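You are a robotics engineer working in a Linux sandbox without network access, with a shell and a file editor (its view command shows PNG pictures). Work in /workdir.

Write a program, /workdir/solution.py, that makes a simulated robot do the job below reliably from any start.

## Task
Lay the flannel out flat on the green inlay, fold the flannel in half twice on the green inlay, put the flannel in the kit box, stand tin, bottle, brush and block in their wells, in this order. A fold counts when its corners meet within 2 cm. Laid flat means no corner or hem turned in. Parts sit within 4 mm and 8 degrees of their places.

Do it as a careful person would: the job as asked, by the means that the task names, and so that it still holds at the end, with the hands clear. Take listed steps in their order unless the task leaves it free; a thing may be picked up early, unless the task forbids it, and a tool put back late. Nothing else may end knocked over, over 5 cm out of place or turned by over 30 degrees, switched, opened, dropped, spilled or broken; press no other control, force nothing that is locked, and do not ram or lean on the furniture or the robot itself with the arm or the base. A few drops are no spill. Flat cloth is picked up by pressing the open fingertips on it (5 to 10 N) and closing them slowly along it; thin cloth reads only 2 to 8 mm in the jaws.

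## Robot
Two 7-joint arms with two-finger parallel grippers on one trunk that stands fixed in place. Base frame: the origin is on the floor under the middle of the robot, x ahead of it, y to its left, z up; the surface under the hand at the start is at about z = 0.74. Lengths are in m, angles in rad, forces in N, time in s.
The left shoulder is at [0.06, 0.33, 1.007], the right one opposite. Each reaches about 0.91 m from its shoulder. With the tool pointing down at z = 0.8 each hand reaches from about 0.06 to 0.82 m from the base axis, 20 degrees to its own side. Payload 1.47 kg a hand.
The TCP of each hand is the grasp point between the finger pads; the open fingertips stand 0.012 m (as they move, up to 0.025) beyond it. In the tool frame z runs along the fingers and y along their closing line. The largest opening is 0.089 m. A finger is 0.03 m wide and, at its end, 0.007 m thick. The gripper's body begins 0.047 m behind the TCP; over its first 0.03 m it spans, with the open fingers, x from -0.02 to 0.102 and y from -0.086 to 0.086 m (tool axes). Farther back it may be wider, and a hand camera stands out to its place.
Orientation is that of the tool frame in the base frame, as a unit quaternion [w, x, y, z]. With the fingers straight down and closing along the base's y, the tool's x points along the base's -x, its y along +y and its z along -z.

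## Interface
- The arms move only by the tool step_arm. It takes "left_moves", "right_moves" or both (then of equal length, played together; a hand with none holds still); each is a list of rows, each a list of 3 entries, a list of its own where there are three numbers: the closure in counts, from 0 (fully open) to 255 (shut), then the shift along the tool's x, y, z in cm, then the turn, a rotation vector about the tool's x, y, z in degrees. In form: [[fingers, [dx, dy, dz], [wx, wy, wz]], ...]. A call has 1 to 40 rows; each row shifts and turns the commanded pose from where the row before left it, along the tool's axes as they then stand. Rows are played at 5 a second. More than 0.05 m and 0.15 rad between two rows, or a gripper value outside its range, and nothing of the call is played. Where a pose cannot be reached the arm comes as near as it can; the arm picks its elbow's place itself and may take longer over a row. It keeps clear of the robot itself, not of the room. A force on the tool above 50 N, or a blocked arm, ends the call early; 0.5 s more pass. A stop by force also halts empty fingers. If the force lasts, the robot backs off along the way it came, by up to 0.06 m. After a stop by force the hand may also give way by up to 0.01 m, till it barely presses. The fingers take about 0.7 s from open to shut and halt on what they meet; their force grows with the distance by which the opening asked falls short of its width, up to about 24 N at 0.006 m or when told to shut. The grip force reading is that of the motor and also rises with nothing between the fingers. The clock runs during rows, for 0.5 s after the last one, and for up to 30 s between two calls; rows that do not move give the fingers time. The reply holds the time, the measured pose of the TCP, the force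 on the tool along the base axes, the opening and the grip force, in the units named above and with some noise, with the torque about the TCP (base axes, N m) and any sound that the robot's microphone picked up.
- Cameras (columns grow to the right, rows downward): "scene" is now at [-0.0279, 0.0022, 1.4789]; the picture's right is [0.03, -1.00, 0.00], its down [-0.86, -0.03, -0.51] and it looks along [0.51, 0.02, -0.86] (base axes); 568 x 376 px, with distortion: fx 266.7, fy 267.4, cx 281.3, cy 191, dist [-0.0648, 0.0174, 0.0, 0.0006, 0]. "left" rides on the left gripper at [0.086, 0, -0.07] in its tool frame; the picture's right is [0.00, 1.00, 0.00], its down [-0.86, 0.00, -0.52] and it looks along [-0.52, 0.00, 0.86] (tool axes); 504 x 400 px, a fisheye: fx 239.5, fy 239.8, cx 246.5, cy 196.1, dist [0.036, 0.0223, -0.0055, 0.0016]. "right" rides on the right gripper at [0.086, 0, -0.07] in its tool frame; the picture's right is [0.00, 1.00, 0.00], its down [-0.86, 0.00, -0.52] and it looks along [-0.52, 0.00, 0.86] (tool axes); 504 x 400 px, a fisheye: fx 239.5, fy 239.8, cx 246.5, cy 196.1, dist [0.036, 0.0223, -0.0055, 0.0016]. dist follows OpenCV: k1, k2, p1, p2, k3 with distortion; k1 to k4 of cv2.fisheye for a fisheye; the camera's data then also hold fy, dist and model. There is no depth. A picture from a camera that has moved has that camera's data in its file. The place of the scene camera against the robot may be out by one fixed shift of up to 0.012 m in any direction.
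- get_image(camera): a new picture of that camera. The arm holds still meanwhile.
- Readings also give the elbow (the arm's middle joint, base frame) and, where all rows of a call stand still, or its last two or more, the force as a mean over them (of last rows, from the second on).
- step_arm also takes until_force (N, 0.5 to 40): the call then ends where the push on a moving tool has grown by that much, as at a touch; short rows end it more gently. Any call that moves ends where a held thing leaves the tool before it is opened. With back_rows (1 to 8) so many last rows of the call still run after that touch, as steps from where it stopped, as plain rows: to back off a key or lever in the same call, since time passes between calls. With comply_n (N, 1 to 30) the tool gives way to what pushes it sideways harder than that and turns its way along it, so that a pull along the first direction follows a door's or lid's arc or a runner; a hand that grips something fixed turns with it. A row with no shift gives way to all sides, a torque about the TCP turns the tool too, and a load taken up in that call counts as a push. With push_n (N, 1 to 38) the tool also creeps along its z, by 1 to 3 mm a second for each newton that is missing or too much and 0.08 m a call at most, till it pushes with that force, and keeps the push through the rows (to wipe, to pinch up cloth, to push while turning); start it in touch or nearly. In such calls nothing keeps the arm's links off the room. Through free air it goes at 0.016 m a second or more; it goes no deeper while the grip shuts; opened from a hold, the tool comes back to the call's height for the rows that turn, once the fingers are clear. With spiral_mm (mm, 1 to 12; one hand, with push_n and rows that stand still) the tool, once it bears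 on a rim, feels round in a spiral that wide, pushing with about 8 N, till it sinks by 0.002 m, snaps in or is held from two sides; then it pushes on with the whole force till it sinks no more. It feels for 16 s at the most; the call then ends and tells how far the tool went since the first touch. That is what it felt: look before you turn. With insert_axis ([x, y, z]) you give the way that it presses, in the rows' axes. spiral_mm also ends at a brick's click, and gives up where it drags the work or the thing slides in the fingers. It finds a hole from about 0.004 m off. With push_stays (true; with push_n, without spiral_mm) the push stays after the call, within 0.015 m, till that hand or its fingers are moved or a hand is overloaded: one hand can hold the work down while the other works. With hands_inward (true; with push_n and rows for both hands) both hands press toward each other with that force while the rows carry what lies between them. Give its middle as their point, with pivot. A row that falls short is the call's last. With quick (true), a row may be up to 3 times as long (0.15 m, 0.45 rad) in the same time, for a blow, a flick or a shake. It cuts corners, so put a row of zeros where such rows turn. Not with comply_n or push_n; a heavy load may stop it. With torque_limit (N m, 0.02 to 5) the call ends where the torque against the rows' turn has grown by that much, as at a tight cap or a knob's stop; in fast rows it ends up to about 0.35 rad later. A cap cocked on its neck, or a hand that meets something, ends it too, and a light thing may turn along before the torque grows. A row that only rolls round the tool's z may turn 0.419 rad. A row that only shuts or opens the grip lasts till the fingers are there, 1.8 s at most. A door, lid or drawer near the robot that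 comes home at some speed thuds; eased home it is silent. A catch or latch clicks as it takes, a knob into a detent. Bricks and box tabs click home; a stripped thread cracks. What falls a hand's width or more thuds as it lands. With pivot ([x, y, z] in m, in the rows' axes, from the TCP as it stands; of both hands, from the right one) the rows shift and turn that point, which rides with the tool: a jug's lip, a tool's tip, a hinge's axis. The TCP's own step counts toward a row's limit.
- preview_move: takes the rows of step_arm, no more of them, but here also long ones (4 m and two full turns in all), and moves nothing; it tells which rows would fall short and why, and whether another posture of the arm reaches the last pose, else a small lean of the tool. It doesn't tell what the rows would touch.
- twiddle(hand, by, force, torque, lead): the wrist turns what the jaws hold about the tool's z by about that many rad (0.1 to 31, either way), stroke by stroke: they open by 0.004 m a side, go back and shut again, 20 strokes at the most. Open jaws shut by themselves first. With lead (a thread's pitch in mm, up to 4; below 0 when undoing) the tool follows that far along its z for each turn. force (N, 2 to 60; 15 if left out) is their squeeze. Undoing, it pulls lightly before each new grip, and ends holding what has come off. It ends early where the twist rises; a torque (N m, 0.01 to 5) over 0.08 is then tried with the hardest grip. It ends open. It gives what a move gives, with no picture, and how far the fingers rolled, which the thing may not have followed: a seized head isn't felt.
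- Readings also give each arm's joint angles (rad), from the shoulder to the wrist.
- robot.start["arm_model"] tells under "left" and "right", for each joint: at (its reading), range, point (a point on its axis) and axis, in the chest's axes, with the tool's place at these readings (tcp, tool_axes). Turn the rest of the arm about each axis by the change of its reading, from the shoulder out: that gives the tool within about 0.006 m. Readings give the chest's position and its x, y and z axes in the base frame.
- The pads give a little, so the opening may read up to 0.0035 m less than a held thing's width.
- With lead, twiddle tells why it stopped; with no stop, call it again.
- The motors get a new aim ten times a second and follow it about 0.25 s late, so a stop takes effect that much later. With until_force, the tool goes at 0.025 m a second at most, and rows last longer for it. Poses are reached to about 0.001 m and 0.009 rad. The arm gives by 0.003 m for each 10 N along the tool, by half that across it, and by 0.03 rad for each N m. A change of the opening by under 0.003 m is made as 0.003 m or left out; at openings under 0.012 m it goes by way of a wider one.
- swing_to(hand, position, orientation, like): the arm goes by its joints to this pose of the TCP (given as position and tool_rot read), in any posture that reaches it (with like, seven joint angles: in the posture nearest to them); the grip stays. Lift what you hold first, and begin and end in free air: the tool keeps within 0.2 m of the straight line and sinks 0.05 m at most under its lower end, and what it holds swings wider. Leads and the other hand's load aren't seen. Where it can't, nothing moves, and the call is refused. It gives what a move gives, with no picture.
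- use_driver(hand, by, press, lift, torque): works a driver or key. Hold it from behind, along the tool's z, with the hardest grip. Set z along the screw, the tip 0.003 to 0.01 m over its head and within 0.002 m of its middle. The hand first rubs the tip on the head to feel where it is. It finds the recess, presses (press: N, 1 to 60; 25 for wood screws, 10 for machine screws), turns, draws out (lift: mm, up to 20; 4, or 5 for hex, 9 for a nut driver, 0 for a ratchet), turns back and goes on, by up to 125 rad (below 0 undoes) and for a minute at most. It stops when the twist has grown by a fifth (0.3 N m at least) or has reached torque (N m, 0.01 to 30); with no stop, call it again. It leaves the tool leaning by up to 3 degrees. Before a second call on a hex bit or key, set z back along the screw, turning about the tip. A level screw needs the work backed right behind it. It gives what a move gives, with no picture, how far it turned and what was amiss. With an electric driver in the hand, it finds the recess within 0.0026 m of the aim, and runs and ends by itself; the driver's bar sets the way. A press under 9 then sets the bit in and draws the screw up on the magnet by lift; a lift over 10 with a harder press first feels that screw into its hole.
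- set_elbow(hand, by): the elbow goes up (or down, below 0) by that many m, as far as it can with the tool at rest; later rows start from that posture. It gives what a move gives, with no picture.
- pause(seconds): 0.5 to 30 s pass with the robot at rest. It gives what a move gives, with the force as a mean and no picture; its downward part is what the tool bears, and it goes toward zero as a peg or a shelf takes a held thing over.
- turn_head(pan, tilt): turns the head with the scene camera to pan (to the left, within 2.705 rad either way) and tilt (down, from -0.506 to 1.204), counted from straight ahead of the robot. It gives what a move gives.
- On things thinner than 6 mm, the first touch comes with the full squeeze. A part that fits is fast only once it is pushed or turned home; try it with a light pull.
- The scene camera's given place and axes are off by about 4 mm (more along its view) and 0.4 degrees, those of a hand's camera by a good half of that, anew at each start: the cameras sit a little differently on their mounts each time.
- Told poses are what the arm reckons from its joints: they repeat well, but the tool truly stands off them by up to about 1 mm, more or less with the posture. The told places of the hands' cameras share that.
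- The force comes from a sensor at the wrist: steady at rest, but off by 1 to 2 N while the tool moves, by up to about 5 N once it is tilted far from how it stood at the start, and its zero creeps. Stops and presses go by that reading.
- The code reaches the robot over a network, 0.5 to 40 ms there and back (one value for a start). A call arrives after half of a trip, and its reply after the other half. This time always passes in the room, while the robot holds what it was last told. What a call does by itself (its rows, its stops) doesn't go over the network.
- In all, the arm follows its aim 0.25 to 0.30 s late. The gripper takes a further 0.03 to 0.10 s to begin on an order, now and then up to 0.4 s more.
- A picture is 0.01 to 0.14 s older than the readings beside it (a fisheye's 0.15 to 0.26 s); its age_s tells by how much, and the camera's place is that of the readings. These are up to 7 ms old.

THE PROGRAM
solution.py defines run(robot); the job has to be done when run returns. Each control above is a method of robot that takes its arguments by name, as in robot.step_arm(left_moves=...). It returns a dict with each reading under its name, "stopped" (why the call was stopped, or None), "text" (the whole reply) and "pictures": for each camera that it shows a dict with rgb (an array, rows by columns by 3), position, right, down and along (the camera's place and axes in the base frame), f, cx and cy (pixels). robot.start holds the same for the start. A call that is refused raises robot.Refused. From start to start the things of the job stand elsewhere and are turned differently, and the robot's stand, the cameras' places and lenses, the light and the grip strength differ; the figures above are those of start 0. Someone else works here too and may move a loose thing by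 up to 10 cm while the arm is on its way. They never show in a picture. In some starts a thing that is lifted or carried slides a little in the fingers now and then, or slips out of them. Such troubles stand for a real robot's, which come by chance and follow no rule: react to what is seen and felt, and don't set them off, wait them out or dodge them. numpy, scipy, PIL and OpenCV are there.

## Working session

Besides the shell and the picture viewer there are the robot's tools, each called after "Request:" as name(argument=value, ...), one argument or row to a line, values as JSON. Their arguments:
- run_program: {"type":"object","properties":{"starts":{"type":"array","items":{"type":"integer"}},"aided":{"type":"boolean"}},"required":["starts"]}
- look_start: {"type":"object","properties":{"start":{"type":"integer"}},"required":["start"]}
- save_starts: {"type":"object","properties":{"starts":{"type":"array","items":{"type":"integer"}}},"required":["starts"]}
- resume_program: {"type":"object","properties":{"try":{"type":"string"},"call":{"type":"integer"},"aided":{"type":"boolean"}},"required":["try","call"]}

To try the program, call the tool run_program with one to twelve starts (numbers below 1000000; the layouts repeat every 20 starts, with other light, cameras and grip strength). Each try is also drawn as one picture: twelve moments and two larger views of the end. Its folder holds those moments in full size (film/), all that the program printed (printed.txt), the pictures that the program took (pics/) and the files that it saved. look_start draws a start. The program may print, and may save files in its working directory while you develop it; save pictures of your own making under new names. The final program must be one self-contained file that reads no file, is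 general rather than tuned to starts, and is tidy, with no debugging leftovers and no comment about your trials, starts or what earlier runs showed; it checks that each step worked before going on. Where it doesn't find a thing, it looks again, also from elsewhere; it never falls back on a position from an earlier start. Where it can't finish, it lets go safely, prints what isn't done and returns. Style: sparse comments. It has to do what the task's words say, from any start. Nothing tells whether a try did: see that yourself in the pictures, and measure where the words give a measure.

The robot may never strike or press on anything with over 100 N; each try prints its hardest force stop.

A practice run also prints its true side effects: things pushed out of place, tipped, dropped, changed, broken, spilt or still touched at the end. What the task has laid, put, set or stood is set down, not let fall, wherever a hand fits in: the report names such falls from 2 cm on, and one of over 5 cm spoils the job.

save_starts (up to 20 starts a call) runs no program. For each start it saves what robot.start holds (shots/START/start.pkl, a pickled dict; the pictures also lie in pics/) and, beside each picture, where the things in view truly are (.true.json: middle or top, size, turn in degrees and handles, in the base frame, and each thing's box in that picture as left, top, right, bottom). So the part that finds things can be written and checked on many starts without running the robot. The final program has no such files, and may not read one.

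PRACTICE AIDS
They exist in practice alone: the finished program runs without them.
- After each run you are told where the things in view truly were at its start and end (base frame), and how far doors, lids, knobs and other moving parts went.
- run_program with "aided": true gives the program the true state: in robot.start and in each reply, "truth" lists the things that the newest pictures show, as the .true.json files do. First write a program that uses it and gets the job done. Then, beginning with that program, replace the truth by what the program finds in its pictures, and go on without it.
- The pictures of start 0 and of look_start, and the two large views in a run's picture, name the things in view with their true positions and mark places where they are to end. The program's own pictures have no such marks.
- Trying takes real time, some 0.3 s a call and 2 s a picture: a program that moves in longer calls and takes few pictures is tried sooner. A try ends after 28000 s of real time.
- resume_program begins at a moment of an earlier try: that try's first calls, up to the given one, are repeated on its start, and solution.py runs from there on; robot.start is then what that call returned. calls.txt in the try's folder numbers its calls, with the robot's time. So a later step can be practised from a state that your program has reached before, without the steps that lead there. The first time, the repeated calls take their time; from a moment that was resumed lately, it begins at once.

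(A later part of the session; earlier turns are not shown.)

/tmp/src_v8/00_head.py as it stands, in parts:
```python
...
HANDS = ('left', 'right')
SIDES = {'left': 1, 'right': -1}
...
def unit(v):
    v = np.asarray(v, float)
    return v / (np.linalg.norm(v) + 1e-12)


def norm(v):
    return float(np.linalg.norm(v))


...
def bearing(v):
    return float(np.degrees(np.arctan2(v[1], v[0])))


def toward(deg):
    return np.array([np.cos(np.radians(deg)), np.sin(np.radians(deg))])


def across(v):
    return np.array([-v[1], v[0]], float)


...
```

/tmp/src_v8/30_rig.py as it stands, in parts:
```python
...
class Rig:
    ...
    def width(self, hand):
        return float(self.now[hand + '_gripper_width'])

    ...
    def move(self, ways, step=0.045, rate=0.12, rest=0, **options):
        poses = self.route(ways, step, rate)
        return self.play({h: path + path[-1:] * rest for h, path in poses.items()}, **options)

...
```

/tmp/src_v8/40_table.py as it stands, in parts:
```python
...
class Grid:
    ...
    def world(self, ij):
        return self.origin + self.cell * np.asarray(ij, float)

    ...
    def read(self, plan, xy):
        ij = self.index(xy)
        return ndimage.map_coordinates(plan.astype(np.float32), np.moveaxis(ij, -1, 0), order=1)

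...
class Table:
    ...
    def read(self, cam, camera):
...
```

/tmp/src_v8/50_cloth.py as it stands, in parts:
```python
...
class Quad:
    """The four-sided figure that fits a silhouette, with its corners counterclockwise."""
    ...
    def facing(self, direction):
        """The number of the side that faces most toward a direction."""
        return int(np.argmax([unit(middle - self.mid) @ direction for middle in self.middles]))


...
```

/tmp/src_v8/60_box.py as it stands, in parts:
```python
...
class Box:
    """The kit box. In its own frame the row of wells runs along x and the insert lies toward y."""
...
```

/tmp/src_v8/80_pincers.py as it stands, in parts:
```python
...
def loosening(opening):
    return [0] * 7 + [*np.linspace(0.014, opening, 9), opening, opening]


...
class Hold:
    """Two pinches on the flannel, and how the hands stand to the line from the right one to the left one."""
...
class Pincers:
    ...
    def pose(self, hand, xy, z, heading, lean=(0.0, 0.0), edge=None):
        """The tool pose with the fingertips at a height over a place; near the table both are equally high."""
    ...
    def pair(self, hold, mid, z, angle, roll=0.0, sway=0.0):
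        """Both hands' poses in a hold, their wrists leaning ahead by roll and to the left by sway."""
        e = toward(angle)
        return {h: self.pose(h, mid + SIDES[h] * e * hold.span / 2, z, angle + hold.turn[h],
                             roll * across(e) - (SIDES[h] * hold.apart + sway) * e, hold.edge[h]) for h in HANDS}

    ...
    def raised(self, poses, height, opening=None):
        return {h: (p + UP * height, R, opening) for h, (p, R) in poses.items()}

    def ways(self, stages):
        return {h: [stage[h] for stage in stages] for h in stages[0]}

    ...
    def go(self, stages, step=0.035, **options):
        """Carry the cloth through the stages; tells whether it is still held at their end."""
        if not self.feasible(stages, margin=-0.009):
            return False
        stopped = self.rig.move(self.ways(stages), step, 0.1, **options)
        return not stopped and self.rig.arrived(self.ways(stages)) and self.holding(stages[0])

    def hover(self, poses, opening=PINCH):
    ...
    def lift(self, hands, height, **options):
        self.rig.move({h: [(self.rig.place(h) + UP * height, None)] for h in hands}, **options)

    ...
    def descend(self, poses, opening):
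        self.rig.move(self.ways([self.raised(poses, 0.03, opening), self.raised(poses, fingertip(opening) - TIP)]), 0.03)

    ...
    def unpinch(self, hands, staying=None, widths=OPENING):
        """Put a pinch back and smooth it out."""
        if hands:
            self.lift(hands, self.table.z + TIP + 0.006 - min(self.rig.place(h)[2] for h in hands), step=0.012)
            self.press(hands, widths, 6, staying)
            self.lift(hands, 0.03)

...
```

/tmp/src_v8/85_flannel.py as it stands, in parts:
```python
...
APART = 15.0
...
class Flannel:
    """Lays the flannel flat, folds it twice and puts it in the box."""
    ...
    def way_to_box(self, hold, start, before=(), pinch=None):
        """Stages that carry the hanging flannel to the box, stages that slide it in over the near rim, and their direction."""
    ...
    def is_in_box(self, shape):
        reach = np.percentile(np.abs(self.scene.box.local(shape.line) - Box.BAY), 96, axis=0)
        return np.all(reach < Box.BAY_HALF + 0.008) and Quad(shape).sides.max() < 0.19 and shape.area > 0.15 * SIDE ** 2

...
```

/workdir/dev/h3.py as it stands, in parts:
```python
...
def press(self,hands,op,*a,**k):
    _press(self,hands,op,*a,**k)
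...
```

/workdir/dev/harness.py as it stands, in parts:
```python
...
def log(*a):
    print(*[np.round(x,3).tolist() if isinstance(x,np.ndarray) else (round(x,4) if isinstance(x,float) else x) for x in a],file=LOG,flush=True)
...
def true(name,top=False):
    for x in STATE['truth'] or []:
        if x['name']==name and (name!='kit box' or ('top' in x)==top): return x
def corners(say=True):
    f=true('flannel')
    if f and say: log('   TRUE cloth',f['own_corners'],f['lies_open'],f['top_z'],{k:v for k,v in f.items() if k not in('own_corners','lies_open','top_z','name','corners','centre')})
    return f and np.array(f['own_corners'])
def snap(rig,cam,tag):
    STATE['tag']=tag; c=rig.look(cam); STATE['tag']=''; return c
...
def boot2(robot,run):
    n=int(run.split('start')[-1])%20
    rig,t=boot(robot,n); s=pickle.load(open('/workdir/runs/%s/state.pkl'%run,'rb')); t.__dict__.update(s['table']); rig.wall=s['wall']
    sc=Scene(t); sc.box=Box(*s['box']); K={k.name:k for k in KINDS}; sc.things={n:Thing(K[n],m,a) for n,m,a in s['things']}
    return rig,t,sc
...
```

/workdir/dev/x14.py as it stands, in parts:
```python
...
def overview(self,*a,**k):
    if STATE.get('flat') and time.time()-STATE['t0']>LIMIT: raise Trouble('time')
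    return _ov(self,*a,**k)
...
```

```bash
cd /workdir; cat src/30_rig.py; cat src/60_box.py | head -50
```

```text
OPENINGS = [0.0, 0.0056, 0.0121, 0.0187, 0.0328, 0.0468, 0.068, 0.0887]
COUNTS = [255, 240, 220, 200, 160, 120, 60, 0]


# Balls that wrap a gripper and its camera: x, y, z in the tool's axes, and radius.
HAND_BALLS = np.array([
    [0, 0.01, 0.005, 0.02], [0, -0.01, 0.005, 0.02], [0, 0.03, -0.055, 0.027], [0, -0.03, -0.055, 0.027],
    [0, 0.018, -0.1, 0.037], [0, -0.018, -0.1, 0.037], [0, 0, -0.16, 0.048], [0, 0, -0.205, 0.045],
    [0, 0, -0.255, 0.047], [-0.04, 0, -0.1, 0.026], [0.097, 0, -0.085, 0.023], [0.06, 0, -0.11, 0.016]])


def fingertip(opening):
    """How far the fingertips stand beyond the TCP."""
    return float(np.interp(opening, [0.03, 0.045, 0.06, 0.075, 0.0887], [0.025, 0.0235, 0.021, 0.0172, 0.012]))


def finger_balls(opening):
    """Small balls that wrap the two fingers, as in HAND_BALLS."""
    heights = np.linspace(fingertip(opening) - 0.0035, -0.03, 7)
    radii = 0.0035 + 0.14 * (heights[0] - heights)
    return np.array([(x * (0.015 - r), y * (opening / 2 + r), z, r)
                     for z, r in zip(heights, radii) for x in (-1, 0, 1) for y in (-1, 1)])


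def counts(width):
    return int(round(np.interp(width, OPENINGS, COUNTS)))


class Rig:
    """The two arms and the cameras, commanded in the base frame."""

    def __init__(self, robot):
        self.robot = robot
        self.now = robot.start
        chest = np.array(self.now['chest position'], float)
        self.chain = {h: Chain(self.now['arm_model'][h], chest, self.now['chest axes']) for h in HANDS}
        self.wall, self.ceiling = -np.inf, np.inf
        self.opening = {h: self.width(h) if self.width(h) > 0.009 else 0.0 for h in HANDS}

    def call(self, name, **args):
        reply = getattr(self.robot, name)(**args)
        if 'left_position' in reply:
            self.now = reply
        return reply

    def look(self, camera):
        return Cam(self.call('get_image', camera=camera)['pictures'][camera])

    def place(self, hand):
        return np.array(self.now[hand + '_position'], float)

    def axes(self, hand):
        w, x, y, z = self.now[hand + '_tool_rot']
        return Rotation.from_quat([x, y, z, w]).as_matrix()

    def joints(self, hand):
        return np.array(self.now[hand + '_joint angles'], float)

    def width(self, hand):
        return float(self.now[hand + '_gripper_width'])

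    def force(self, hand):
        return np.array(self.now.get(hand + '_mean force', self.now[hand + '_force']), float)

    def azimuth(self, hand, p):
        return bearing(p[:2] - self.chain[hand].point[0][:2])

    def elbow_turn(self, hand, p, R):
        """The third joint's angle: the right arm reaches left partly by it, to keep its elbow off the wall."""
        return 0.5 * np.radians(max(self.azimuth(hand, p - 0.15 * R[:, 2]), 0.0)) if hand == 'right' else 0.0

    def posture(self, hand, p, R):
        """Joint angles for a pose with the elbow up; None if out of reach."""
        chain = self.chain[hand]
        side = chain.axis[0][2]
        az = self.azimuth(hand, p - 0.15 * R[:, 2])
        roll, third = np.radians(wrap(aim_of(R)[0] - az)), self.elbow_turn(hand, p, R)
        q = chain.solve(p, R, [side * np.radians(az) - third, 0.2, third, 1.9, 0, 1.0, -side * roll], lean=third)
        if q is None:
            return None
        q[[4, 6]] = wrap(q[[4, 6]], 2 * np.pi)
        return q if chain.allows(q) else None

    def comfortable(self, hand, p, R, bend=0.75):
        q = self.posture(hand, p, R)
        return q is not None and bend < q[3] < 2.97 and self.off_wall(hand, q) > 0.008

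    def off_wall(self, hand, q):
        points, radii = self.balls(hand, q, 0.0887)
        return np.min(points[:, 1] - radii) - self.wall

    def reach(self, hand, place, heading, lean=(0.0, 0.0), along=None):
        """The pose place(axes) with no more added lean (outward, or only along a line) than the arm needs."""
        out = toward(self.azimuth(hand, place(aim(heading, lean))))
        if along is not None:
            out = along * np.sign(along @ out)
        for more in sorted(range(-30, 46, 3), key=abs):
            R = aim(heading, lean + more * out)
            if self.comfortable(hand, place(R), R, 0.96):
                return place(R), R
        raise Unreachable

    def swing(self, hand, p, R):
        """Go to a pose by the joints, higher up if the hand would dip toward the table on the way."""
        p0, R0 = self.place(hand), self.axes(hand)
        for lift in (0.0, 0.05, 0.1):
            q0 = self.chain[hand].solve(p0 + lift * UP, R0, self.joints(hand))
            q1 = self.posture(hand, p + lift * UP, R)
            if q0 is None or q1 is None:
                return
            path = [self.balls(hand, q, 0.0887) for q in np.linspace(q0, q1, 16)]
            sides, lows = np.array([np.min(points[:, 1:] - radii[:, None], 0) for points, radii in path]).T
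            if sides.min() < min(sides[0] - 0.004, self.wall):
                return
            if lows.min() > min(lows[0] - lift, lows[-1] - lift, self.ceiling) - 0.005:
                break
        if lift and self.move({hand: [(p0 + lift * UP, None)]}):
            return
        x, y, z, w = Rotation.from_matrix(R).as_quat()
        try:
            reply = self.call('swing_to', hand=hand, position=(p + lift * UP).tolist(),
                              orientation=[w, x, y, z], like=q1.tolist())
        except self.robot.Refused:
            return
        if reply['stopped']:
            raise Unreachable('the %s arm is blocked' % hand)
        if lift:
            self.move({hand: [(p, R)]}, rest=1)

    def balls(self, hand, q, opening):
        tcp, R, points, axes = self.chain[hand].frames(q)
        local = HAND_BALLS[:, :3].copy()
        local[:4, 1] += np.sign(local[:4, 1]) * opening * np.array([0.45, 0.45, 0.35, 0.35])
        elbow, wrist = points[3], points[5]
        bend = wrist + axes[4] * (axes[4] @ (elbow - wrist))
        fore, yoke = bend - wrist, wrist - 0.055 * axes[5]
        limb = [wrist, yoke, yoke + 0.2 * fore, wrist + 0.45 * fore, wrist + 0.7 * fore, bend, elbow]
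        return np.vstack([tcp + local @ R.T, limb]), np.r_[HAND_BALLS[:, 3], 0.05, 0.047, 0.042, 0.058, 0.058, 0.07, 0.11]

    def room(self, q, opening, moving=HANDS):
        """The least gap between the two arms, or from a moving one to the wall or to its own column."""
        def gap(a, ra, b, rb):
            return np.min(np.linalg.norm(a[:, None] - b, axis=-1) - ra[:, None] - rb)

        arms = {h: self.balls(h, q[h], opening[h]) for h in HANDS}
        gaps = [gap(*arms['left'], *arms['right'])]
        for hand in moving:
            (points, radii), shoulder, n = arms[hand], self.chain[hand].point[0], len(HAND_BALLS)
            gaps.append(np.min(points[:, 1] - radii) - self.wall + 0.004)
            column = np.array([shoulder - 0.2 * UP, shoulder - 0.11 * UP, shoulder, (shoulder + points[-1]) / 2])
            gaps.append(gap(points[:n], radii[:n], column, np.array([0.065, 0.07, 0.095, 0.07])))
        return min(gaps)

    def rehearse(self, poses, q=None, clearance=None):
        """Follow poses in thought as the arm would; gives the least gap (-1 if it can't) and the last joints."""
        q = dict(q or {h: self.joints(h) for h in HANDS})
        opening, gap = dict(self.opening), np.inf
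        for stage in zip(*poses.values()):
            for hand, (p, R, width) in zip(poses, stage):
                q[hand], opening[hand] = self.chain[hand].solve(p, R, q[hand], rounds=10), width
                if q[hand] is None or not self.chain[hand].allows(q[hand]):
                    return -1.0, None
                if clearance:
                    gap = min(gap, clearance(hand, q[hand], width))
            gap = min(gap, self.room(q, opening, poses))
            if gap < -0.01:
                return gap, None
        return gap, q

    def route(self, ways, step=0.045, rate=0.12, start=None):
        """Rows' poses through each hand's waypoints (place, axes[, opening]); None keeps the value."""
        state = dict(start or {h: (self.place(h), self.axes(h), self.opening[h]) for h in ways})
        poses = {h: [] for h in ways}
        for stage in zip(*ways.values()):
            legs, rows = {}, 1
            for hand, point in zip(ways, stage):
                p0, R0, w0 = state[hand]
                p1, R1, w1 = [old if new is None else new for new, old in zip((*point, None), state[hand])]
                (h0, l0), (h1, l1) = aim_of(R0), aim_of(R1)
                a0, a1 = self.azimuth(hand, p0), self.azimuth(hand, p1)
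                twist = wrap(h1 - h0)
                if max(norm(l0), norm(l1)) < 40 and abs(twist) > 12:
                    twist = a1 + wrap(h1 - a1) - a0 - wrap(h0 - a0)  # never through the wrist's end stop
                swept = np.radians(np.hypot(twist, norm(l1 - l0)))
                rows = max(rows, int(np.ceil(norm(p1 - p0) / step)), int(np.ceil(swept / rate)))
                legs[hand] = (p0, p1 - p0, h0, twist, l0, l1 - l0, w0, w1 - w0)
                state[hand] = (np.asarray(p1, float), R1, w1)
            for hand, (p0, dp, h0, dh, l0, dl, w0, dw) in legs.items():
                poses[hand] += [(p0 + u * dp, aim(h0 + u * dh, l0 + u * dl), w0 + u * dw)
                                for u in np.arange(1, rows + 1) / rows]
        return poses

    def play(self, poses, **options):
        rows = {}
        for hand, path in poses.items():
            p, R = self.place(hand), self.axes(hand)
            rows[hand] = []
            for q, S, width in path:
                rows[hand].append([counts(width), np.round(R.T @ (q - p) * 100, 4).tolist(),
                                   np.round(np.degrees(turn_of(R.T @ S)), 4).tolist()])
                p, R = q, S
        for i in range(0, max(map(len, rows.values())), 40):
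            reply = self.call('step_arm', **{h + '_moves': r[i:i + 40] for h, r in rows.items()}, **options)
            for hand, path in poses.items():
                self.opening[hand] = path[min(i + 39, len(path) - 1)][2]
            if reply['stopped']:
                return reply['stopped']
        return None

    def move(self, ways, step=0.045, rate=0.12, rest=0, **options):
        poses = self.route(ways, step, rate)
        return self.play({h: path + path[-1:] * rest for h, path in poses.items()}, **options)

    def fly(self, ways, drift=0.7):
        """Free moves of empty hands: along the waypoints if the arms can, else by the joints to the last one."""
        poses = self.route(ways, 0.09, 0.26)
        gap, q = self.rehearse(poses)
        if gap > 0.004 and all(abs(q[h][2] - self.elbow_turn(h, *poses[h][-1][:2])) < drift for h in ways):
            if self.play({h: path + path[-1:] * 2 for h, path in poses.items()}, quick=True):
                return False
        if not self.arrived(poses):
            try:
                for hand in list(ways) * len(ways):
                    if not self.arrived({hand: poses[hand]}):
                        self.swing(hand, *poses[hand][-1][:2])
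            except Unreachable:
                return False
            widths = {h: path[-1][2] for h, path in poses.items() if counts(path[-1][2]) != counts(self.opening[h])}
            if widths and self.arrived(poses):
                self.grip(widths)
        return self.arrived(poses)

    def arrived(self, poses, slack=0.012):
        return all(norm(self.place(h) - path[-1][0]) < slack and norm(turn_of(self.axes(h).T @ path[-1][1])) < 0.06
                   for h, path in poses.items())

    def grip(self, widths, rows=1, rest=0, **options):
        moves = {}
        for hand, width in widths.items():
            way = list(np.linspace(self.opening[hand], width, rows + 1)[1:]) + [width] * rest
            moves[hand + '_moves'] = [[counts(w), [0, 0, 0], [0, 0, 0]] for w in way]
            self.opening[hand] = width
        return self.call('step_arm', **moves, **options)['stopped']


def box_distance(points, half):
    d = np.abs(points) - half
    return np.linalg.norm(np.maximum(d, 0), axis=-1) + np.minimum(d.max(-1), 0)


class Box:
    """The kit box. In its own frame the row of wells runs along x and the insert lies toward y."""

    HALF = np.array([0.106, 0.136])
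    RIM, INSERT, FLOOR = 0.03, 0.027, 0.008
    BAY, BAY_HALF = np.array([0.0, -0.033]), np.array([0.1, 0.097])
    ROW = 0.097
    WELLS = {'tin': (-0.066, 0.023), 'bottle': (-0.016, 0.012), 'brush': (0.029, 0.018), 'block': (0.075, 0.0135)}

    def __init__(self, mid, yaw, z):
        self.mid, self.yaw, self.z = np.array(mid, float), float(yaw), z
        self.seen = {}

    def world(self, uv):
        return self.mid + np.asarray(uv) @ spin(self.yaw)[:2, :2].T

    def local(self, xy):
        return (np.asarray(xy)[..., :2] - self.mid) @ spin(self.yaw)[:2, :2]

    def well(self, name):
        return self.world((self.WELLS[name][0], self.ROW))

    def distance(self, points):
        uv, z = self.local(points), points[..., 2:] - self.z
        outer = box_distance(np.concatenate([uv, z], -1), np.r_[self.HALF, self.RIM])
        bay = box_distance(np.concatenate([uv - self.BAY, z - 1 - self.FLOOR], -1), np.r_[self.BAY_HALF, 1])
        return np.maximum(outer, -bay)

    @classmethod
    def search(cls, table, cam):
        """The box in one picture, by its dark insert beside the pale bay; None if it doesn't show."""
        grid = Grid((table.low[0] - 0.1, table.rig.wall), table.high + (0.2, 0.0), 0.004)
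        grey = (np.abs(cam.red - 0.15) < 0.2) & (np.abs(cam.blue - 0.1) < 0.17)
        dark = grey & (cam.level < 0.58) & (cam.red + cam.blue > 0.1) & ~cam.hidden
        pale = (cam.red > 0.15) & (cam.red < 0.39) & (cam.blue < -0.12) | (cam.blue < -0.55)
        dark, pale = (grid.warp(cam, image, table.z + cls.INSERT) for image in (dark, pale))
        steps = np.arange(-64, 65) * grid.cell
        offsets = np.stack(np.meshgrid(steps, steps, indexing='ij'), -1)
        best = (0.0, None)
        for yaw in range(0, 360, 4):
            uv = offsets @ spin(yaw)[:2, :2]
            insert = box_distance(uv, (0.1, 0.033))
            bay = box_distance(uv + (0, 0.13), (0.09, 0.08)) < 0
            ring = (insert > 0.004) & (insert < 0.016)
            kernel = (insert < 0) / np.sum(insert < 0) - ring / ring.sum()
```

```bash
cd /workdir; cat src/72_scene.py | sed -n 1,149p; python dev/pv.py '065_start8[6-9],065_start9[135]' 4 0.75 bm
```

```text
class Scene:
    """What is known of the box and the four things, kept up by the right hand's camera."""

    LOOKOUTS = [(-0.02, -0.36, 0.42, 0), (0.12, -0.2, 0.32, 30), (0.1, -0.46, 0.32, 0), (-0.12, -0.2, 0.34, 60),
                (0.02, 0.0, 0.34, 30), (-0.1, -0.45, 0.34, 90), (0.05, 0.12, 0.3, 60), (0.2, -0.34, 0.26, 0)]

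    def __init__(self, table):
        self.table, self.rig = table, table.rig
        self.box = None
        self.things = {}
        self.stowed = []

    def locate(self, cams, kind, near=None):
        thing = locate(self.table, cams, kind, near)
        if kind.name == 'tin' and (thing is None or thing.tilt > 35) and 'bottle' in self.things:
            others = [other for name, other in self.things.items() if name != 'tin']
            toppled = locate(self.table, cams, TOPPLED_TIN, grey_spot(self.table, cams, others), 0.035)
            if toppled and toppled.match > 0.65 and abs(toppled.tilt - 90) < 35:
                return toppled
        return thing

    def survey(self, wanted=()):
        """Look over the table, from more and more places until the box and the wanted things show."""
        cams, box, things = [], None, {}
        for dx, dy, height, heading in self.LOOKOUTS:
            cam = self.table.view('right', self.table.mid + (dx, dy), height, heading)
            if cam is None:
                continue
            cams.append(cam)
            box = box or self.spot_box(cam)
            if len(cams) < 3:
                continue
            for kind in KINDS:
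                if kind.name not in things and kind.name not in self.stowed:
                    thing = self.locate(cams, kind)
                    if thing:
                        things[kind.name] = thing
            if box and all(name in things for name in wanted):
                break
        if box is None:
            raise Trouble('the kit box is not to be seen')
        self.box, self.things = box, things

    def find_box(self):
        """Check from above that the box stands where it stood, else look for it anew."""
        self.table.park('left')
        cam = self.table.view('right', self.box.mid, 0.3, self.rig.azimuth('right', self.box.mid))
        box = cam and self.spot_box(cam)
        if box and norm(box.mid - self.box.mid) < 0.01:
            self.box = box
        else:
            self.survey()

    def box_moved(self):
        """Whether the hands' cameras, from where they are, show the box in a new place."""
        box = next(filter(None, (self.spot_box(self.table.look(hand)) for hand in HANDS[::-1])), self.box)
        moved = norm(box.mid - self.box.mid) > 0.012
        if moved:
            self.box = box
        return moved

    def spot_box(self, cam):
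        box = Box.search(self.table, cam)
        return box if box and box.refine(cam, self.empty_wells()) else None

    def empty_wells(self):
        return [name for name in Box.WELLS if name not in self.stowed]

    def around(self, xy):
        """Close pictures of a place from three sides."""
        cams = []
        azimuth = self.rig.azimuth('right', xy)
        offsets = [-115, 0, 115]
        if wrap(aim_of(self.rig.axes('right'))[0] - azimuth) > 0:
            offsets.reverse()
        for offset in offsets:
            heading = azimuth + offset
            p = at(xy + 0.025 * toward(heading), self.table.z + 0.125)
            try:
                pose = self.rig.reach('right', lambda R: p, heading)
            except Unreachable:
                continue
            if self.rig.fly({'right': [(*pose, 0.0887)]}):
                cams.append(self.table.look('right'))
        return cams

    def inspect(self, kind):
        """A thing's pose from close by."""
        for _ in range(4):
            known = self.things.get(kind.name)
            if known:
                thing = self.locate(self.around(known.mid[:2]), kind, known.mid)
                if thing:
                    self.things[kind.name] = thing
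                    if norm(thing.mid - known.mid) < 0.03:
                        return thing
                    continue
            self.survey([kind.name])
        raise Trouble('the %s is not to be found' % kind.name)

    def study_box(self, *wells):
        """Fit the box from close pictures around some of its wells, and give the pictures."""
        for _ in range(3):
            spot = np.mean([self.box.well(name) for name in wells], 0)
            cams = self.around(spot)
            fits = [Box(self.box.mid, self.box.yaw, self.box.z) for _ in cams]
            fits = [box for box, cam in zip(fits, cams) if box.refine(cam, self.empty_wells())]
            if len(fits) >= 2 and np.ptp([box.well(wells[-1]) for box in fits], axis=0).max() < 0.005:
                self.box = Box(np.mean([box.mid for box in fits], 0), np.mean([box.yaw for box in fits]), self.box.z)
                return cams
            if fits and not self.empty_wells():
                return cams
            self.survey()
        raise Trouble('the wells are not to be seen')

    def seat(self, kind, yaw=0.0):
        """A thing's pose when it stands in its well."""
        z = self.table.z + Box.FLOOR + kind.length / 2
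        return Thing(kind, at(self.box.well(kind.name), z), spin(self.box.yaw + yaw))

    def in_well(self, thing):
        off = thing.mid - self.seat(thing.kind).mid
        return thing.match > 0.45 and norm(off[:2]) < 0.008 and abs(off[2]) < 0.007 and thing.tilt < 9

    def is_seated(self, kind, cams):
        seat = self.seat(kind.sunk(Box.INSERT - Box.FLOOR))
        return self.in_well(seat.fitted([Peep(cam, seat.kind, seat.mid, 0.002) for cam in cams], 10, 0.1))

    def distance(self, points, skip=None):
        """From points to the box and to the things that stand about."""
        things = [thing for name, thing in self.things.items() if name != skip]
        things += [self.seat(kind) for kind in KINDS if kind.name in self.stowed]
        return np.min([solid.distance(points) for solid in [self.box, *things]], 0)

    def clearance(self, hand, q, opening, skip=None, held=None):
        """The least gap from an arm, and from what it holds, to the things on the table and to the table."""
        p, R = self.rig.chain[hand].frames(q)[:2]
        points, radii = (part[2:] for part in self.rig.balls(hand, q, opening))
        gap = np.min(points[:, 2] - radii) - self.table.z
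        fingers = finger_balls(opening)
        fine = np.vstack([fingers, [(0.102, y, -0.047, 0.002) for y in (-0.025, 0.025)]])
        if held:
            skin = held.kind.skin @ held.axes.T + held.mid
            fine = np.vstack([fine, np.c_[skin, np.zeros(len(skin))]])
            gap = min(gap, np.min((p + skin @ R.T)[:, 2]) - self.table.z)
        points, radii = np.vstack([points, p + fine[:, :3] @ R.T]), np.r_[radii, fine[:, 3]]
        return min(gap, np.min(self.distance(points, skip) - radii))
```

View /tmp/a.png

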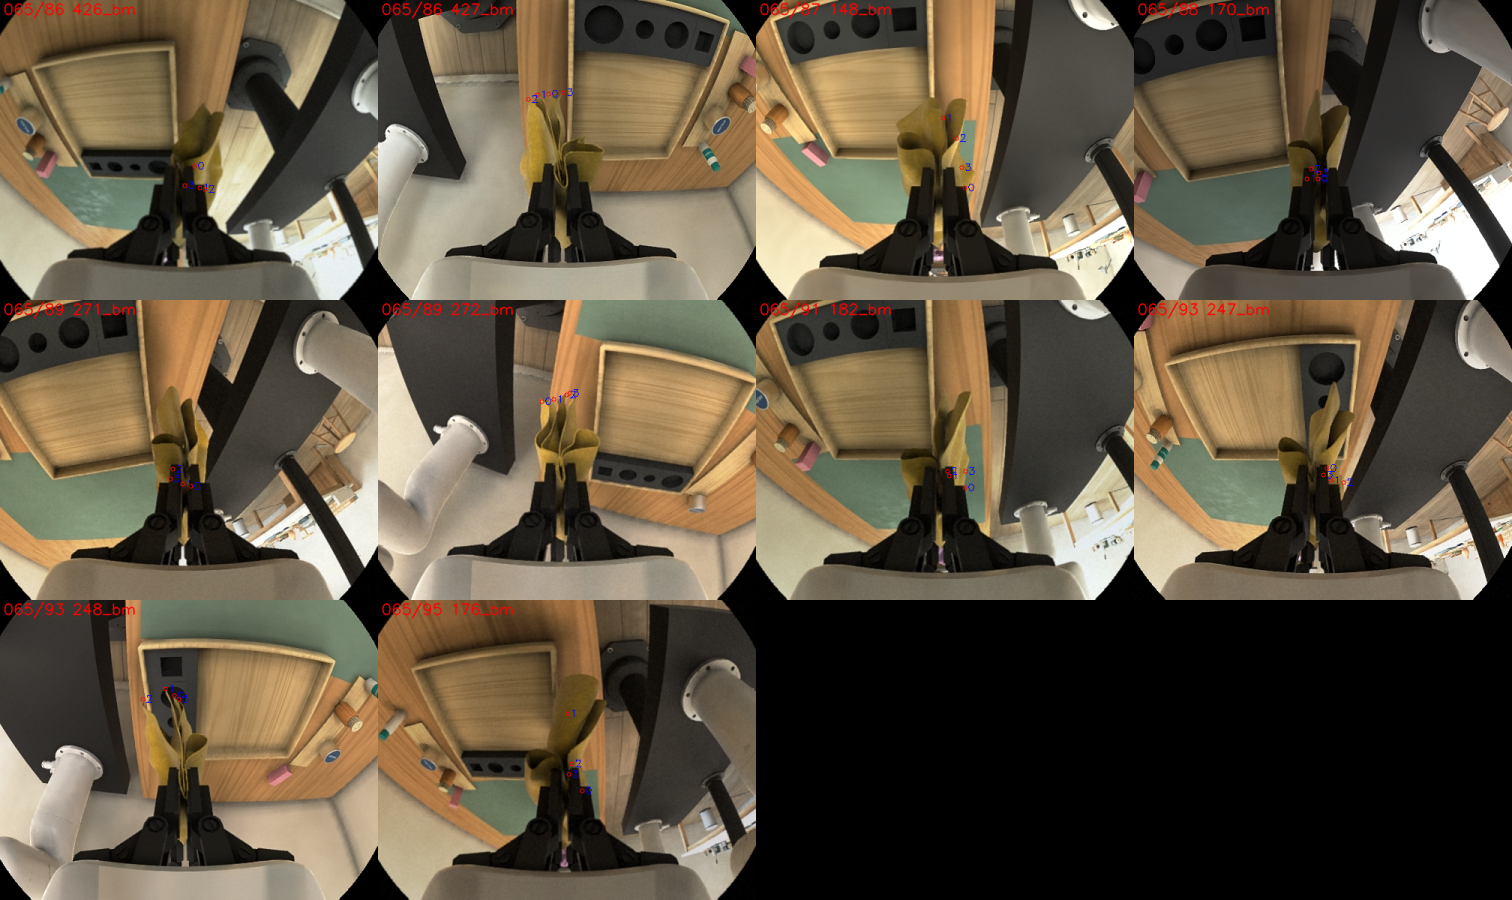

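```bash
cd /workdir; tail -8 runs/064_start47/calls.txt | cut -c1-150; head -3 runs/064_start47/calls.txt | cut -c1-150; grep -v "^#" runs/064_start47/log.txt | cut -c1-200 | tail -22; cat dev/param.py; cat mk.sh; cat src/40_table.py | sed -n 95,223p
```

```text
119 217.1 s step_arm
120 217.1 s get_image
121 218.7 s step_arm
122 221.0 s step_arm
123 222.1 s step_arm
124 224.0 s step_arm
125 226.3 s step_arm
126 226.4 s get_image
1 3.9 s swing_to
2 8.4 s swing_to
3 9.7 s step_arm
{'run': '048_start47', 'shift': 0.003, 'W': 0.0866, 'stop': 0.0135, 'F': 10, 'up': 0, 'scale': 0.82, 'rolls': (30, 22, 12, 0), 'pat': 0.04, 'inset': 0.015, 'shut': 0.0, 'n': 9, 'box': False, 'jog': Fa
VIEW 3 area 0.52 sides [314, 158, 319, 156] diag [355, 352] blunt 5 stray 3 | open 0.51 d [6, 313, 4, 314, 318, 309] 
mid err -5.1
C before xy 318 [[293, 211, 6], [299, 210, 4], [582, 343, 1], [578, 343, 3]] top 0.748 
   SHORT {'left': 0.007, 'right': 0.01} ["left joints allow a turn about the tool's z of: [4.712, -1.396]", "right joints allow a turn about the tool's z of: [1.396, -5.411]"] [0.052, -0.005, 0.087, 2
C pinched xy 212 [[340, 231, 6], [346, 231, 4], [528, 328, 1], [525, 323, 5]] top 0.814 [0.0044, 0.0032]
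along [-51.0, -51.0, 55.0, 56.0] [2.8, 21.1]
C hang xy 29 [[259, 219, 35], [271, 211, 31], [266, 229, 26], [287, 226, 27]] top 0.922 [0.004, 0.0032]
C down xy 17 [[406, 226, 10], [406, 218, 7], [403, 235, 7], [411, 231, 3]] top 0.781 [0.0044, 0.0032]
DRAPE 16 True
C laid xy 18 [[406, 225, 11], [406, 217, 7], [403, 235, 7], [411, 231, 3]] top 0.769 [0.0225, 0.0225]
VIEW 23 area 0.27 sides [171, 151, 152, 163] diag [223, 227] blunt 6 stray 4 | open 0.25 d [8, 18, 10, 11, 12, 16] 
C fold2 xy 18 [[407, 224, 11], [406, 217, 8], [403, 235, 8], [411, 231, 3]] top 0.767 
stagger 1.3017
P.update(shift=0.003)
#!/bin/sh
cd /workdir; cat src/*.py dev/harness.py "$@" > solution.py; python3 -m py_compile solution.py; date
            cam.hidden = own_gripper(cam, self.rig.place(camera), self.rig.axes(camera), self.rig.width(camera))
        if camera not in self.balance:
            self.weigh(cam, camera)
        cam.cast = self.balance.get(camera, self.balance['scene'])
        cam.red, cam.blue, cam.value = tints(cam, cam.cast)
        wood = np.hypot(cam.red - 0.45, cam.blue + 0.29) < 0.06
        green = (np.hypot(cam.red, cam.blue) < 0.06) & ~cam.hidden
        cam.level = cam.value / np.median(np.r_[cam.value[wood], 1.25 * cam.value[green], 160.0])
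        return cam

    def look(self, camera):
        return self.read(self.rig.look(camera), camera)

    def on_inlay(self, xy, margin=0.0):
        return bool(np.all(xy[:2] > self.low + margin) and np.all(xy[:2] < self.high - margin))

    def vantage(self, hand, xy, height, heading, lean=13.0):
        """The pose that puts a hand's camera at a height over a place."""
        eye = at(xy + 0.1 * height * toward(heading), self.z + height)
        return self.rig.reach(hand, lambda R: eye - R @ EYE, heading, lean * toward(heading))

    def parking(self, hand):
        side = SIDES[hand]
        p = at((max(self.mid[0] - 0.1, 0.4), self.mid[1] - 0.04 + side * 0.35), self.z + 0.25)
        return self.rig.reach(hand, lambda R: p, side * 30.0)

    def park(self, *hands):
        return self.rig.fly({h: [(*self.parking(h), 0.04)] for h in hands or HANDS})

    def view(self, hand, xy, height, heading, lean=13.0, opening=0.0887):
        """A picture of a place from a hand's camera, or None if the hand can't get there."""
        try:
            pose = self.vantage(hand, xy, height, heading, lean)
        except Unreachable:
            return None
        return self.look(hand) if self.rig.fly({hand: [(*pose, opening)]}) else None

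    def survey(self, cam):
        """Find the inlay and the table's right end, where the wall stands, in a scene picture."""
        grid = Grid((0.1, -1.0), (1.2, 0.8), 0.004)
        green = grid.warp(cam, (np.abs(cam.red) < 0.09) & (np.abs(cam.blue) < 0.1) & (cam.value > 40), self.z) > 0.5
        green = largest(grow(shrink(green, 2), 2))
        if green.sum() * grid.cell ** 2 < 0.08:
            return False
        points = grid.xy[green]
        low, high = points.min(0), points.max(0)
        if np.any(high - low < 0.42) or np.any(high - low > 0.56):
            return False
        self.low, self.high, self.mid = low, high, (low + high) / 2
        wood = grid.warp(cam, (cam.red > 0.3) & (cam.blue < -0.14), self.z) > 0.5
        wood = grow(shrink(wood, 2), 2)[np.abs(grid.xy[:, 0, 0] - self.mid[0]) < 0.24]
        self.rig.wall = float(np.percentile(grid.xy[0, wood[wood.any(1)].argmax(1), 1], 20)) + WALL_MARGIN
        self.grid = Grid((self.low[0] - 0.06, self.rig.wall), self.high + (0.12, 0.2), 0.002)
        return True

    def find(self):
        """Survey the table from the start's picture, or else with the hands aside and the head turned about."""
        cam = Cam(self.rig.now['pictures']['scene'])
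        for pan, tilt in ((0.2, 1.0), (-0.15, 0.9), (0.45, 0.9), (0.0, 0.75), (0.0, 1.2)):
            if self.survey(self.read(cam, 'scene')):
                return
            self.balance.clear()
            for hand in HANDS:
                self.rig.fly({hand: [(np.array([0.33, 0.36 * SIDES[hand], self.z + 0.3]), aim(0))]})
            self.rig.call('turn_head', pan=pan, tilt=tilt)
            cam = self.rig.look('scene')
        raise Trouble('the green inlay is not to be seen')

    def border(self, cam):
        """Pixels on the inlay's border, and the side that each lies on: near, right, far, left."""
        offsets = np.arange(-0.035, 0.0351, 0.0005)
        rgb = (cam.rgb / 255.0) ** 2.2
        warmth = rgb[..., 0] - rgb[..., 1] * np.exp(2.2 * cam.cast[0])
        pixels, sides = [], []
        for side in range(4):
            axis, out = side % 2, np.eye(3)[side % 2] * (1 if side > 1 else -1)
            run = np.arange(self.low[1 - axis] + 0.03, self.high[1 - axis] - 0.03, 0.006)
            spots = np.full((len(run), 3), self.z)
            spots[:, axis], spots[:, 1 - axis] = (self.high if side > 1 else self.low)[axis], run
            lines = spots[:, None] + offsets[:, None] * out
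            red, warm, hidden = cam.sample(cam.red, lines), cam.sample(warmth, lines), cam.sample(cam.hidden, lines, 1.0)
            for line, tint, level, unseen in zip(lines, red, warm, hidden):
                i = int(np.argmax(tint > 0.22))
                if not 14 <= i < len(offsets) - 16 or unseen[i - 14:i + 16].any():
                    continue
                if np.abs(tint[i - 14:i - 8]).max() < 0.1 and tint[i + 8:i + 16].min() > 0.34:
                    low, high = level[i - 12:i - 8].mean(), level[i + 8:i + 12].mean()
                    share = np.clip((level[i - 8:i + 9] - low) / (high - low), -0.1, 1.1)
                    pixels.append(cam.project(line[i + 8] - out * 0.0005 * (share.sum() - 0.5)))
                    sides.append(side)
        return np.reshape(pixels, (-1, 2)), np.array(sides, int)

    def fit_mounts(self, cams):
        """The hand cameras' mount errors under which the inlay's border is one rectangle in all pictures."""
        seen = [(HANDS.index(hand), cam, *self.border(cam)) for hand, cam in cams]
        seen = [(k, cam, cam.rays(px) @ cam.rot, sides) for k, cam, px, sides in seen if len(sides) > 10]
        scale = np.r_[[0.002] * 3, [0.004] * 3]
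        rough = np.r_[self.low - self.mid, self.high - self.mid, 0.0]

        def misfit(v):
            parts = [v[:12], (v[12:] - rough) / 0.02]
            for k, cam, rays, sides in seen:
                cam.mounted(v[6 * k:6 * k + 6] * scale)
                d = rays @ cam.rot.T
                distance = (self.z - cam.pos[2]) / d[:, 2]
                xy = ((cam.pos + d * distance[:, None])[:, :2] - self.mid) @ turn(UP * v[16])[:2, :2]
                off = xy[np.arange(len(sides)), sides % 2] - v[12:16][sides]
                parts.append(off * -d[:, 2] / (0.002 * distance + 0.0004))
            return np.concatenate(parts)

        best = optimize.least_squares(misfit, np.r_[np.zeros(12), rough], loss='soft_l1').x
        self.mount.update(left=best[:6] * scale, right=best[6:12] * scale)
        self.rig.wall += (best[13] + best[15]) / 2
        self.low, self.high = self.mid + best[12:14], self.mid + best[14:16]
        self.mid = (self.low + self.high) / 2

    def calibrate(self):
        cams = []
        self.park()
        for hand in HANDS:
            middle, corner = self.mid + (-0.05, SIDES[hand] * 0.06), self.mid + (-0.2, SIDES[hand] * 0.19)
            az = self.rig.azimuth(hand, corner)
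            views = [(middle, 0.42, 0), (middle, 0.42, -90), *[(corner, 0.23, az + a) for a in (-140, -50, 45, 135)],
                     (middle, 0.42, 90)]
            cams += [(hand, cam) for cam in (self.view(hand, *view) for view in views) if cam]
            self.park(hand)
        self.fit_mounts(cams)
```

```bash
cd /workdir; cat > dev/z2.py <<'EOF'
# transfer variants from a twice-folded moment
P=dict(run='048_start47',W=0.0866,c=0.106,F=10,stop=0.0135,n=9,up=0,lay=[(-0.115,0.095),(-0.05,0.06),(-0.025,0.035),(-0.008,0.014)],open=0.078,lf=7,box=True,stay=0,half=0.066)
exec(open('/workdir/dev/param.py').read())
def cor(tag,rig=None,cams=('left',)):
    for c in cams if rig else (): snap(rig,c,tag)
    f=true('flannel')
    if not f: log(tag,None); return
    C=np.array(f['own_corners']); log('C',tag,'xy %.0f'%(1e3*max(norm((a-b)[:2]) for a in C for b in C)),np.round(1e3*(C-(0,0,.74))).astype(int).tolist(),'top',f['top_z'],[rig.width(h) for h in HANDS] if rig else ''); return C
def into_box(self, shape):
    global LAY_IN_BOX
    LAY_IN_BOX=P['lay']
    hands, quad = self.hands, Quad(shape)
    k = quad.facing(toward(180))
    e = unit(quad.corners[k] - quad.corners[k - 3])
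    back = across(e)
    mid=quad.middles[k] + P['c'] * unit(quad.mid - quad.middles[k])
    poses={h: hands.pose(h, mid + SIDES[h] * P['half'] * e, 0.006, bearing(SIDES[h] * e), -SIDES[h] * APART * e) for h in HANDS}
    def way(hold, pinch=None):
        return self.way_to_box(hold, hold.mid + 0.04 * back, [hands.pair(hold, hold.mid + 0.02 * back, 0.09, hold.angle)], pinch)
    way(Hold(poses, APART), poses)
    W=P['W']; hands.hover(poses,W); C0=cor('before')
    hands.descend(poses,W); stay={h:back for h in HANDS} if P['stay'] else None
    if P['up']:
        hands.press(HANDS,[W,W,W,*np.linspace(W,P['stop'],P['n'])],P['F'],stay); hands.lift(HANDS,P['up'],rest=1); now=hands.poses()
        self.rig.move(hands.ways([hands.raised(now,0.0,0.0)]+[hands.raised(now,0.03)]*2))
    else:
        hands.press(HANDS,[W,W,W,*np.linspace(W,P['stop'],P['n']),0],P['F'],stay); hands.lift(HANDS,0.04,rest=1)
    C1=cor('pinched',self.rig,HANDS); log('along',np.round(1e3*(C1-C0)[:,:2]@-back))
    if not P['box']:
        hands.unpinch(HANDS,stay,widths=loosening(W)); return
    hold = Hold(hands.poses(), APART); hold.span -= 0.002
    carry, lay, onward = way(hold)
    hands.go(carry,0.04); cor('hang',self.rig)
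    hands.go(lay,0.02,until_force=12); cor('laid',self.rig)
    hands.press(HANDS, loosening(P['open']), P['lf'], {h: -onward for h in HANDS}); cor('opened',self.rig)
    hands.lift(HANDS,0.08)
def run(robot):
    rig,t,sc=boot2(robot,P['run']); fl=Flannel(sc); log(P)
    shape=fl.overview(np.array([0.485,0.15]),0.26,0.006)
    into_box(fl,shape)
    if P['box']: shape=fl.overview(sc.box.world(Box.BAY),0.3,0.012); cor('box'); fl.is_in_box(shape)
    else: shape=fl.overview(shape.mid,0.26,0.006); cor('end')
    print(*[l for l in open('log.txt') if not l.startswith(('#','   ','{'))],sep='')
EOF
echo "P.update()" > dev/param.py; ./mk.sh dev/h2.py dev/h3.py dev/z2.py
```

```text
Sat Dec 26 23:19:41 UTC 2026
```

Request:
resume_program(
  try="064_start47",
  call=126,
  aided=true,
)

```text
start 47: the program ran to its end; ended at 266 s after 19 calls; force stops 0; side effects: none; picture: runs/066_start47/film.png
truly, at the start (base frame, m): flannel middle [0.433, 0.14, 0.756], its own corners [[0.543, 0.164, 0.741], [0.435, 0.138, 0.741], [0.283, 0.102, 0.741], [0.439, 0.207, 0.741]], 25% lying open; green inlay top [0.47, 0.15, 0.74], turned -90.0 degrees; kit box top [0.402, -0.146, 0.746], turned 175.0 degrees; kit box middle [0.4, -0.179, 0.755], turned 175.0 degrees; polish tin middle [0.594, -0.255, 0.763], turned -42.0 degrees; cleaner bottle middle [0.598, -0.379, 0.751], turned -172.0 degrees; round brush middle [0.594, -0.171, 0.773], turned -83.0 degrees; buffing block middle [0.576, -0.051, 0.752], turned 109.0 degrees; small goods board middle [0.598, -0.207, 0.743], turned -83.0 degrees
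truly, at the end (base frame, m): flannel middle [0.382, -0.145, 0.756], its own corners [[0.335, -0.066, 0.754], [0.324, -0.077, 0.755], [0.313, -0.063, 0.751], [0.308, -0.083, 0.764]], 21% lying open; green inlay top [0.47, 0.15, 0.74], turned -90.0 degrees; kit box top [0.402, -0.146, 0.746], turned 175.0 degrees; kit box middle [0.4, -0.179, 0.755], turned 175.0 degrees; polish tin middle [0.594, -0.255, 0.763], turned -42.0 degrees; cleaner bottle middle [0.598, -0.379, 0.751], turned -172.0 degrees; round brush middle [0.594, -0.171, 0.773], turned -83.0 degrees; buffing block middle [0.576, -0.051, 0.752], turned 109.0 degrees; small goods board middle [0.598, -0.207, 0.743], turned -83.0 degrees; purple t-shirt middle [0.463, 0.73, 0.772], its own corners (two of the hem, then the upper outer ends) [[0.384, 0.725, 0.741], [0.456, 0.734, 0.741], [0.512, 0.631, 0.741], [0.408, 0.806, 0.741]], the middle of its top edge [0.547, 0.707, 0.745], 20% lying open
VIEW 3 area 0.26 sides [171, 149, 152, 161] diag [222, 226] blunt 5 stray 4 | open 0.25 d [8, 18, 10, 11, 12, 16] 
C before xy 18 [[407, 224, 11], [406, 217, 8], [403, 235, 8], [411, 231, 3]] top 0.767 
C pinched xy 17 [[455, 224, 4], [445, 213, 7], [441, 230, 2], [450, 227, 2]] top 0.818 [0.0105, 0.0061]
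along [48.0, 39.0, 38.0, 39.0]
C hang xy 30 [[274, -62, 115], [279, -77, 100], [292, -70, 83], [301, -76, 81]] top 0.954 [0.0105, 0.0061]
C laid xy 32 [[333, -66, 13], [321, -78, 16], [311, -65, 13], [308, -86, 27]] top 0.8 [0.0105, 0.0061]
C opened xy 33 [[336, -66, 13], [324, -77, 15], [314, -63, 13], [308, -83, 24]] top 0.784 [0.0792, 0.0796]
VIEW 19 area 0.23 sides [164, 115, 155, 157] diag [200, 216] blunt 11 stray 14 | open 0.21 d [16, 18, 24, 33, 22, 19] 
C box xy 32 [[335, -66, 14], [324, -77, 15], [313, -63, 11], [308, -83, 24]] top 0.782 
INBOX True [0.108, 0.092]
```

```bash
cd /workdir; python dev/pv.py '066_*' 3 1.0 pinched hang laid opened over; grep "^#" runs/066_start47/log.txt | cut -c1-220
```

```text
# 1 step_arm  t=227.6 (2)   r [0.3999, -0.2404, 0.9901] F[-0.4, -1.0, 0.2] w0.0403/0.0
# 2 step_arm  t=228.7 (2)   l [0.4127, 0.15, 0.9163] F[-0.1, 0.0, -0.1] w0.0403/0.0
# 3 get_image left t=None (1)  
# 4 step_arm  t=231.2 (5)   l [0.5073, 0.2051, 0.8639] F[0.1, -0.1, 0.0] w0.0871/0.0 r [0.5078, 0.0906, 0.8665] F[-0.4, -0.7, -0.2] w0.0871/0.0
# 5 step_arm  t=232.7 (6)   l [0.5069, 0.206, 0.7622] F[0.1, -0.1, 0.2] w0.0871/0.2 r [0.507, 0.0892, 0.762] F[-0.2, -0.8, -0.2] w0.0871/0.0
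# 6 step_arm  t=241.8 (95)   l [0.5095, 0.2052, 0.7699] F[-1.2, -0.8, 10.5] w0.0111/20.6 r [0.51, 0.0913, 0.7702] F[0.9, -1.0, 10.2] w0.0063/14.1
# 7 step_arm  t=242.8 (13)   l [0.5073, 0.2055, 0.8038] F[0.1, -1.8, 0.0] w0.0105/20.7 r [0.5068, 0.0901, 0.8011] F[-0.1, 1.1, -0.4] w0.0061/13.4
# 8 get_image left t=None (2)  
# 9 get_image right t=None (2)  
# 10 step_arm  t=246.8 (48)   l [0.2923, -0.0805, 0.9395] F[0.1, -2.0, 0.1] w0.0105/20.3 r [0.2828, -0.1964, 0.9369] F[-0.2, 1.2, -0.7] w0.0061/13.2
# 11 get_image left t=None (2)  
# 12 step_arm  t=255.8 (101)   l [0.3974, -0.0896, 0.7813] F[0.1, -0.1, 0.3] w0.0105/20.7 r [0.39, -0.2025, 0.7824] F[-0.4, -0.6, -0.3] w0.0061/12.4
# 13 get_image left t=None (1)  
# 14 step_arm  t=260.0 (39)   l [0.434, -0.098, 0.7669] F[-1.4, 0.2, 7.1] w0.0792/3.3 r [0.4276, -0.2011, 0.7663] F[-1.1, -0.6, 5.7] w0.0796/2.0
# 15 get_image left t=None (2)  
# 16 step_arm  t=261.0 (6)   l [0.4335, -0.0962, 0.8424] F[-0.4, 0.2, -0.7] w0.0777/0.0 r [0.4266, -0.2017, 0.8434] F[-0.7, -0.3, -0.8] w0.0783/0.0
# 17 step_arm  t=263.3 (3)   l [0.4004, 0.4603, 0.991] F[0.1, 0.0, 0.0] w0.0407/0.1
# 18 step_arm  t=265.6 (4)   r [0.3292, -0.1476, 0.9561] F[-0.3, -1.0, 0.0] w0.0407/0.2
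# 19 get_image right t=None (2)  
```

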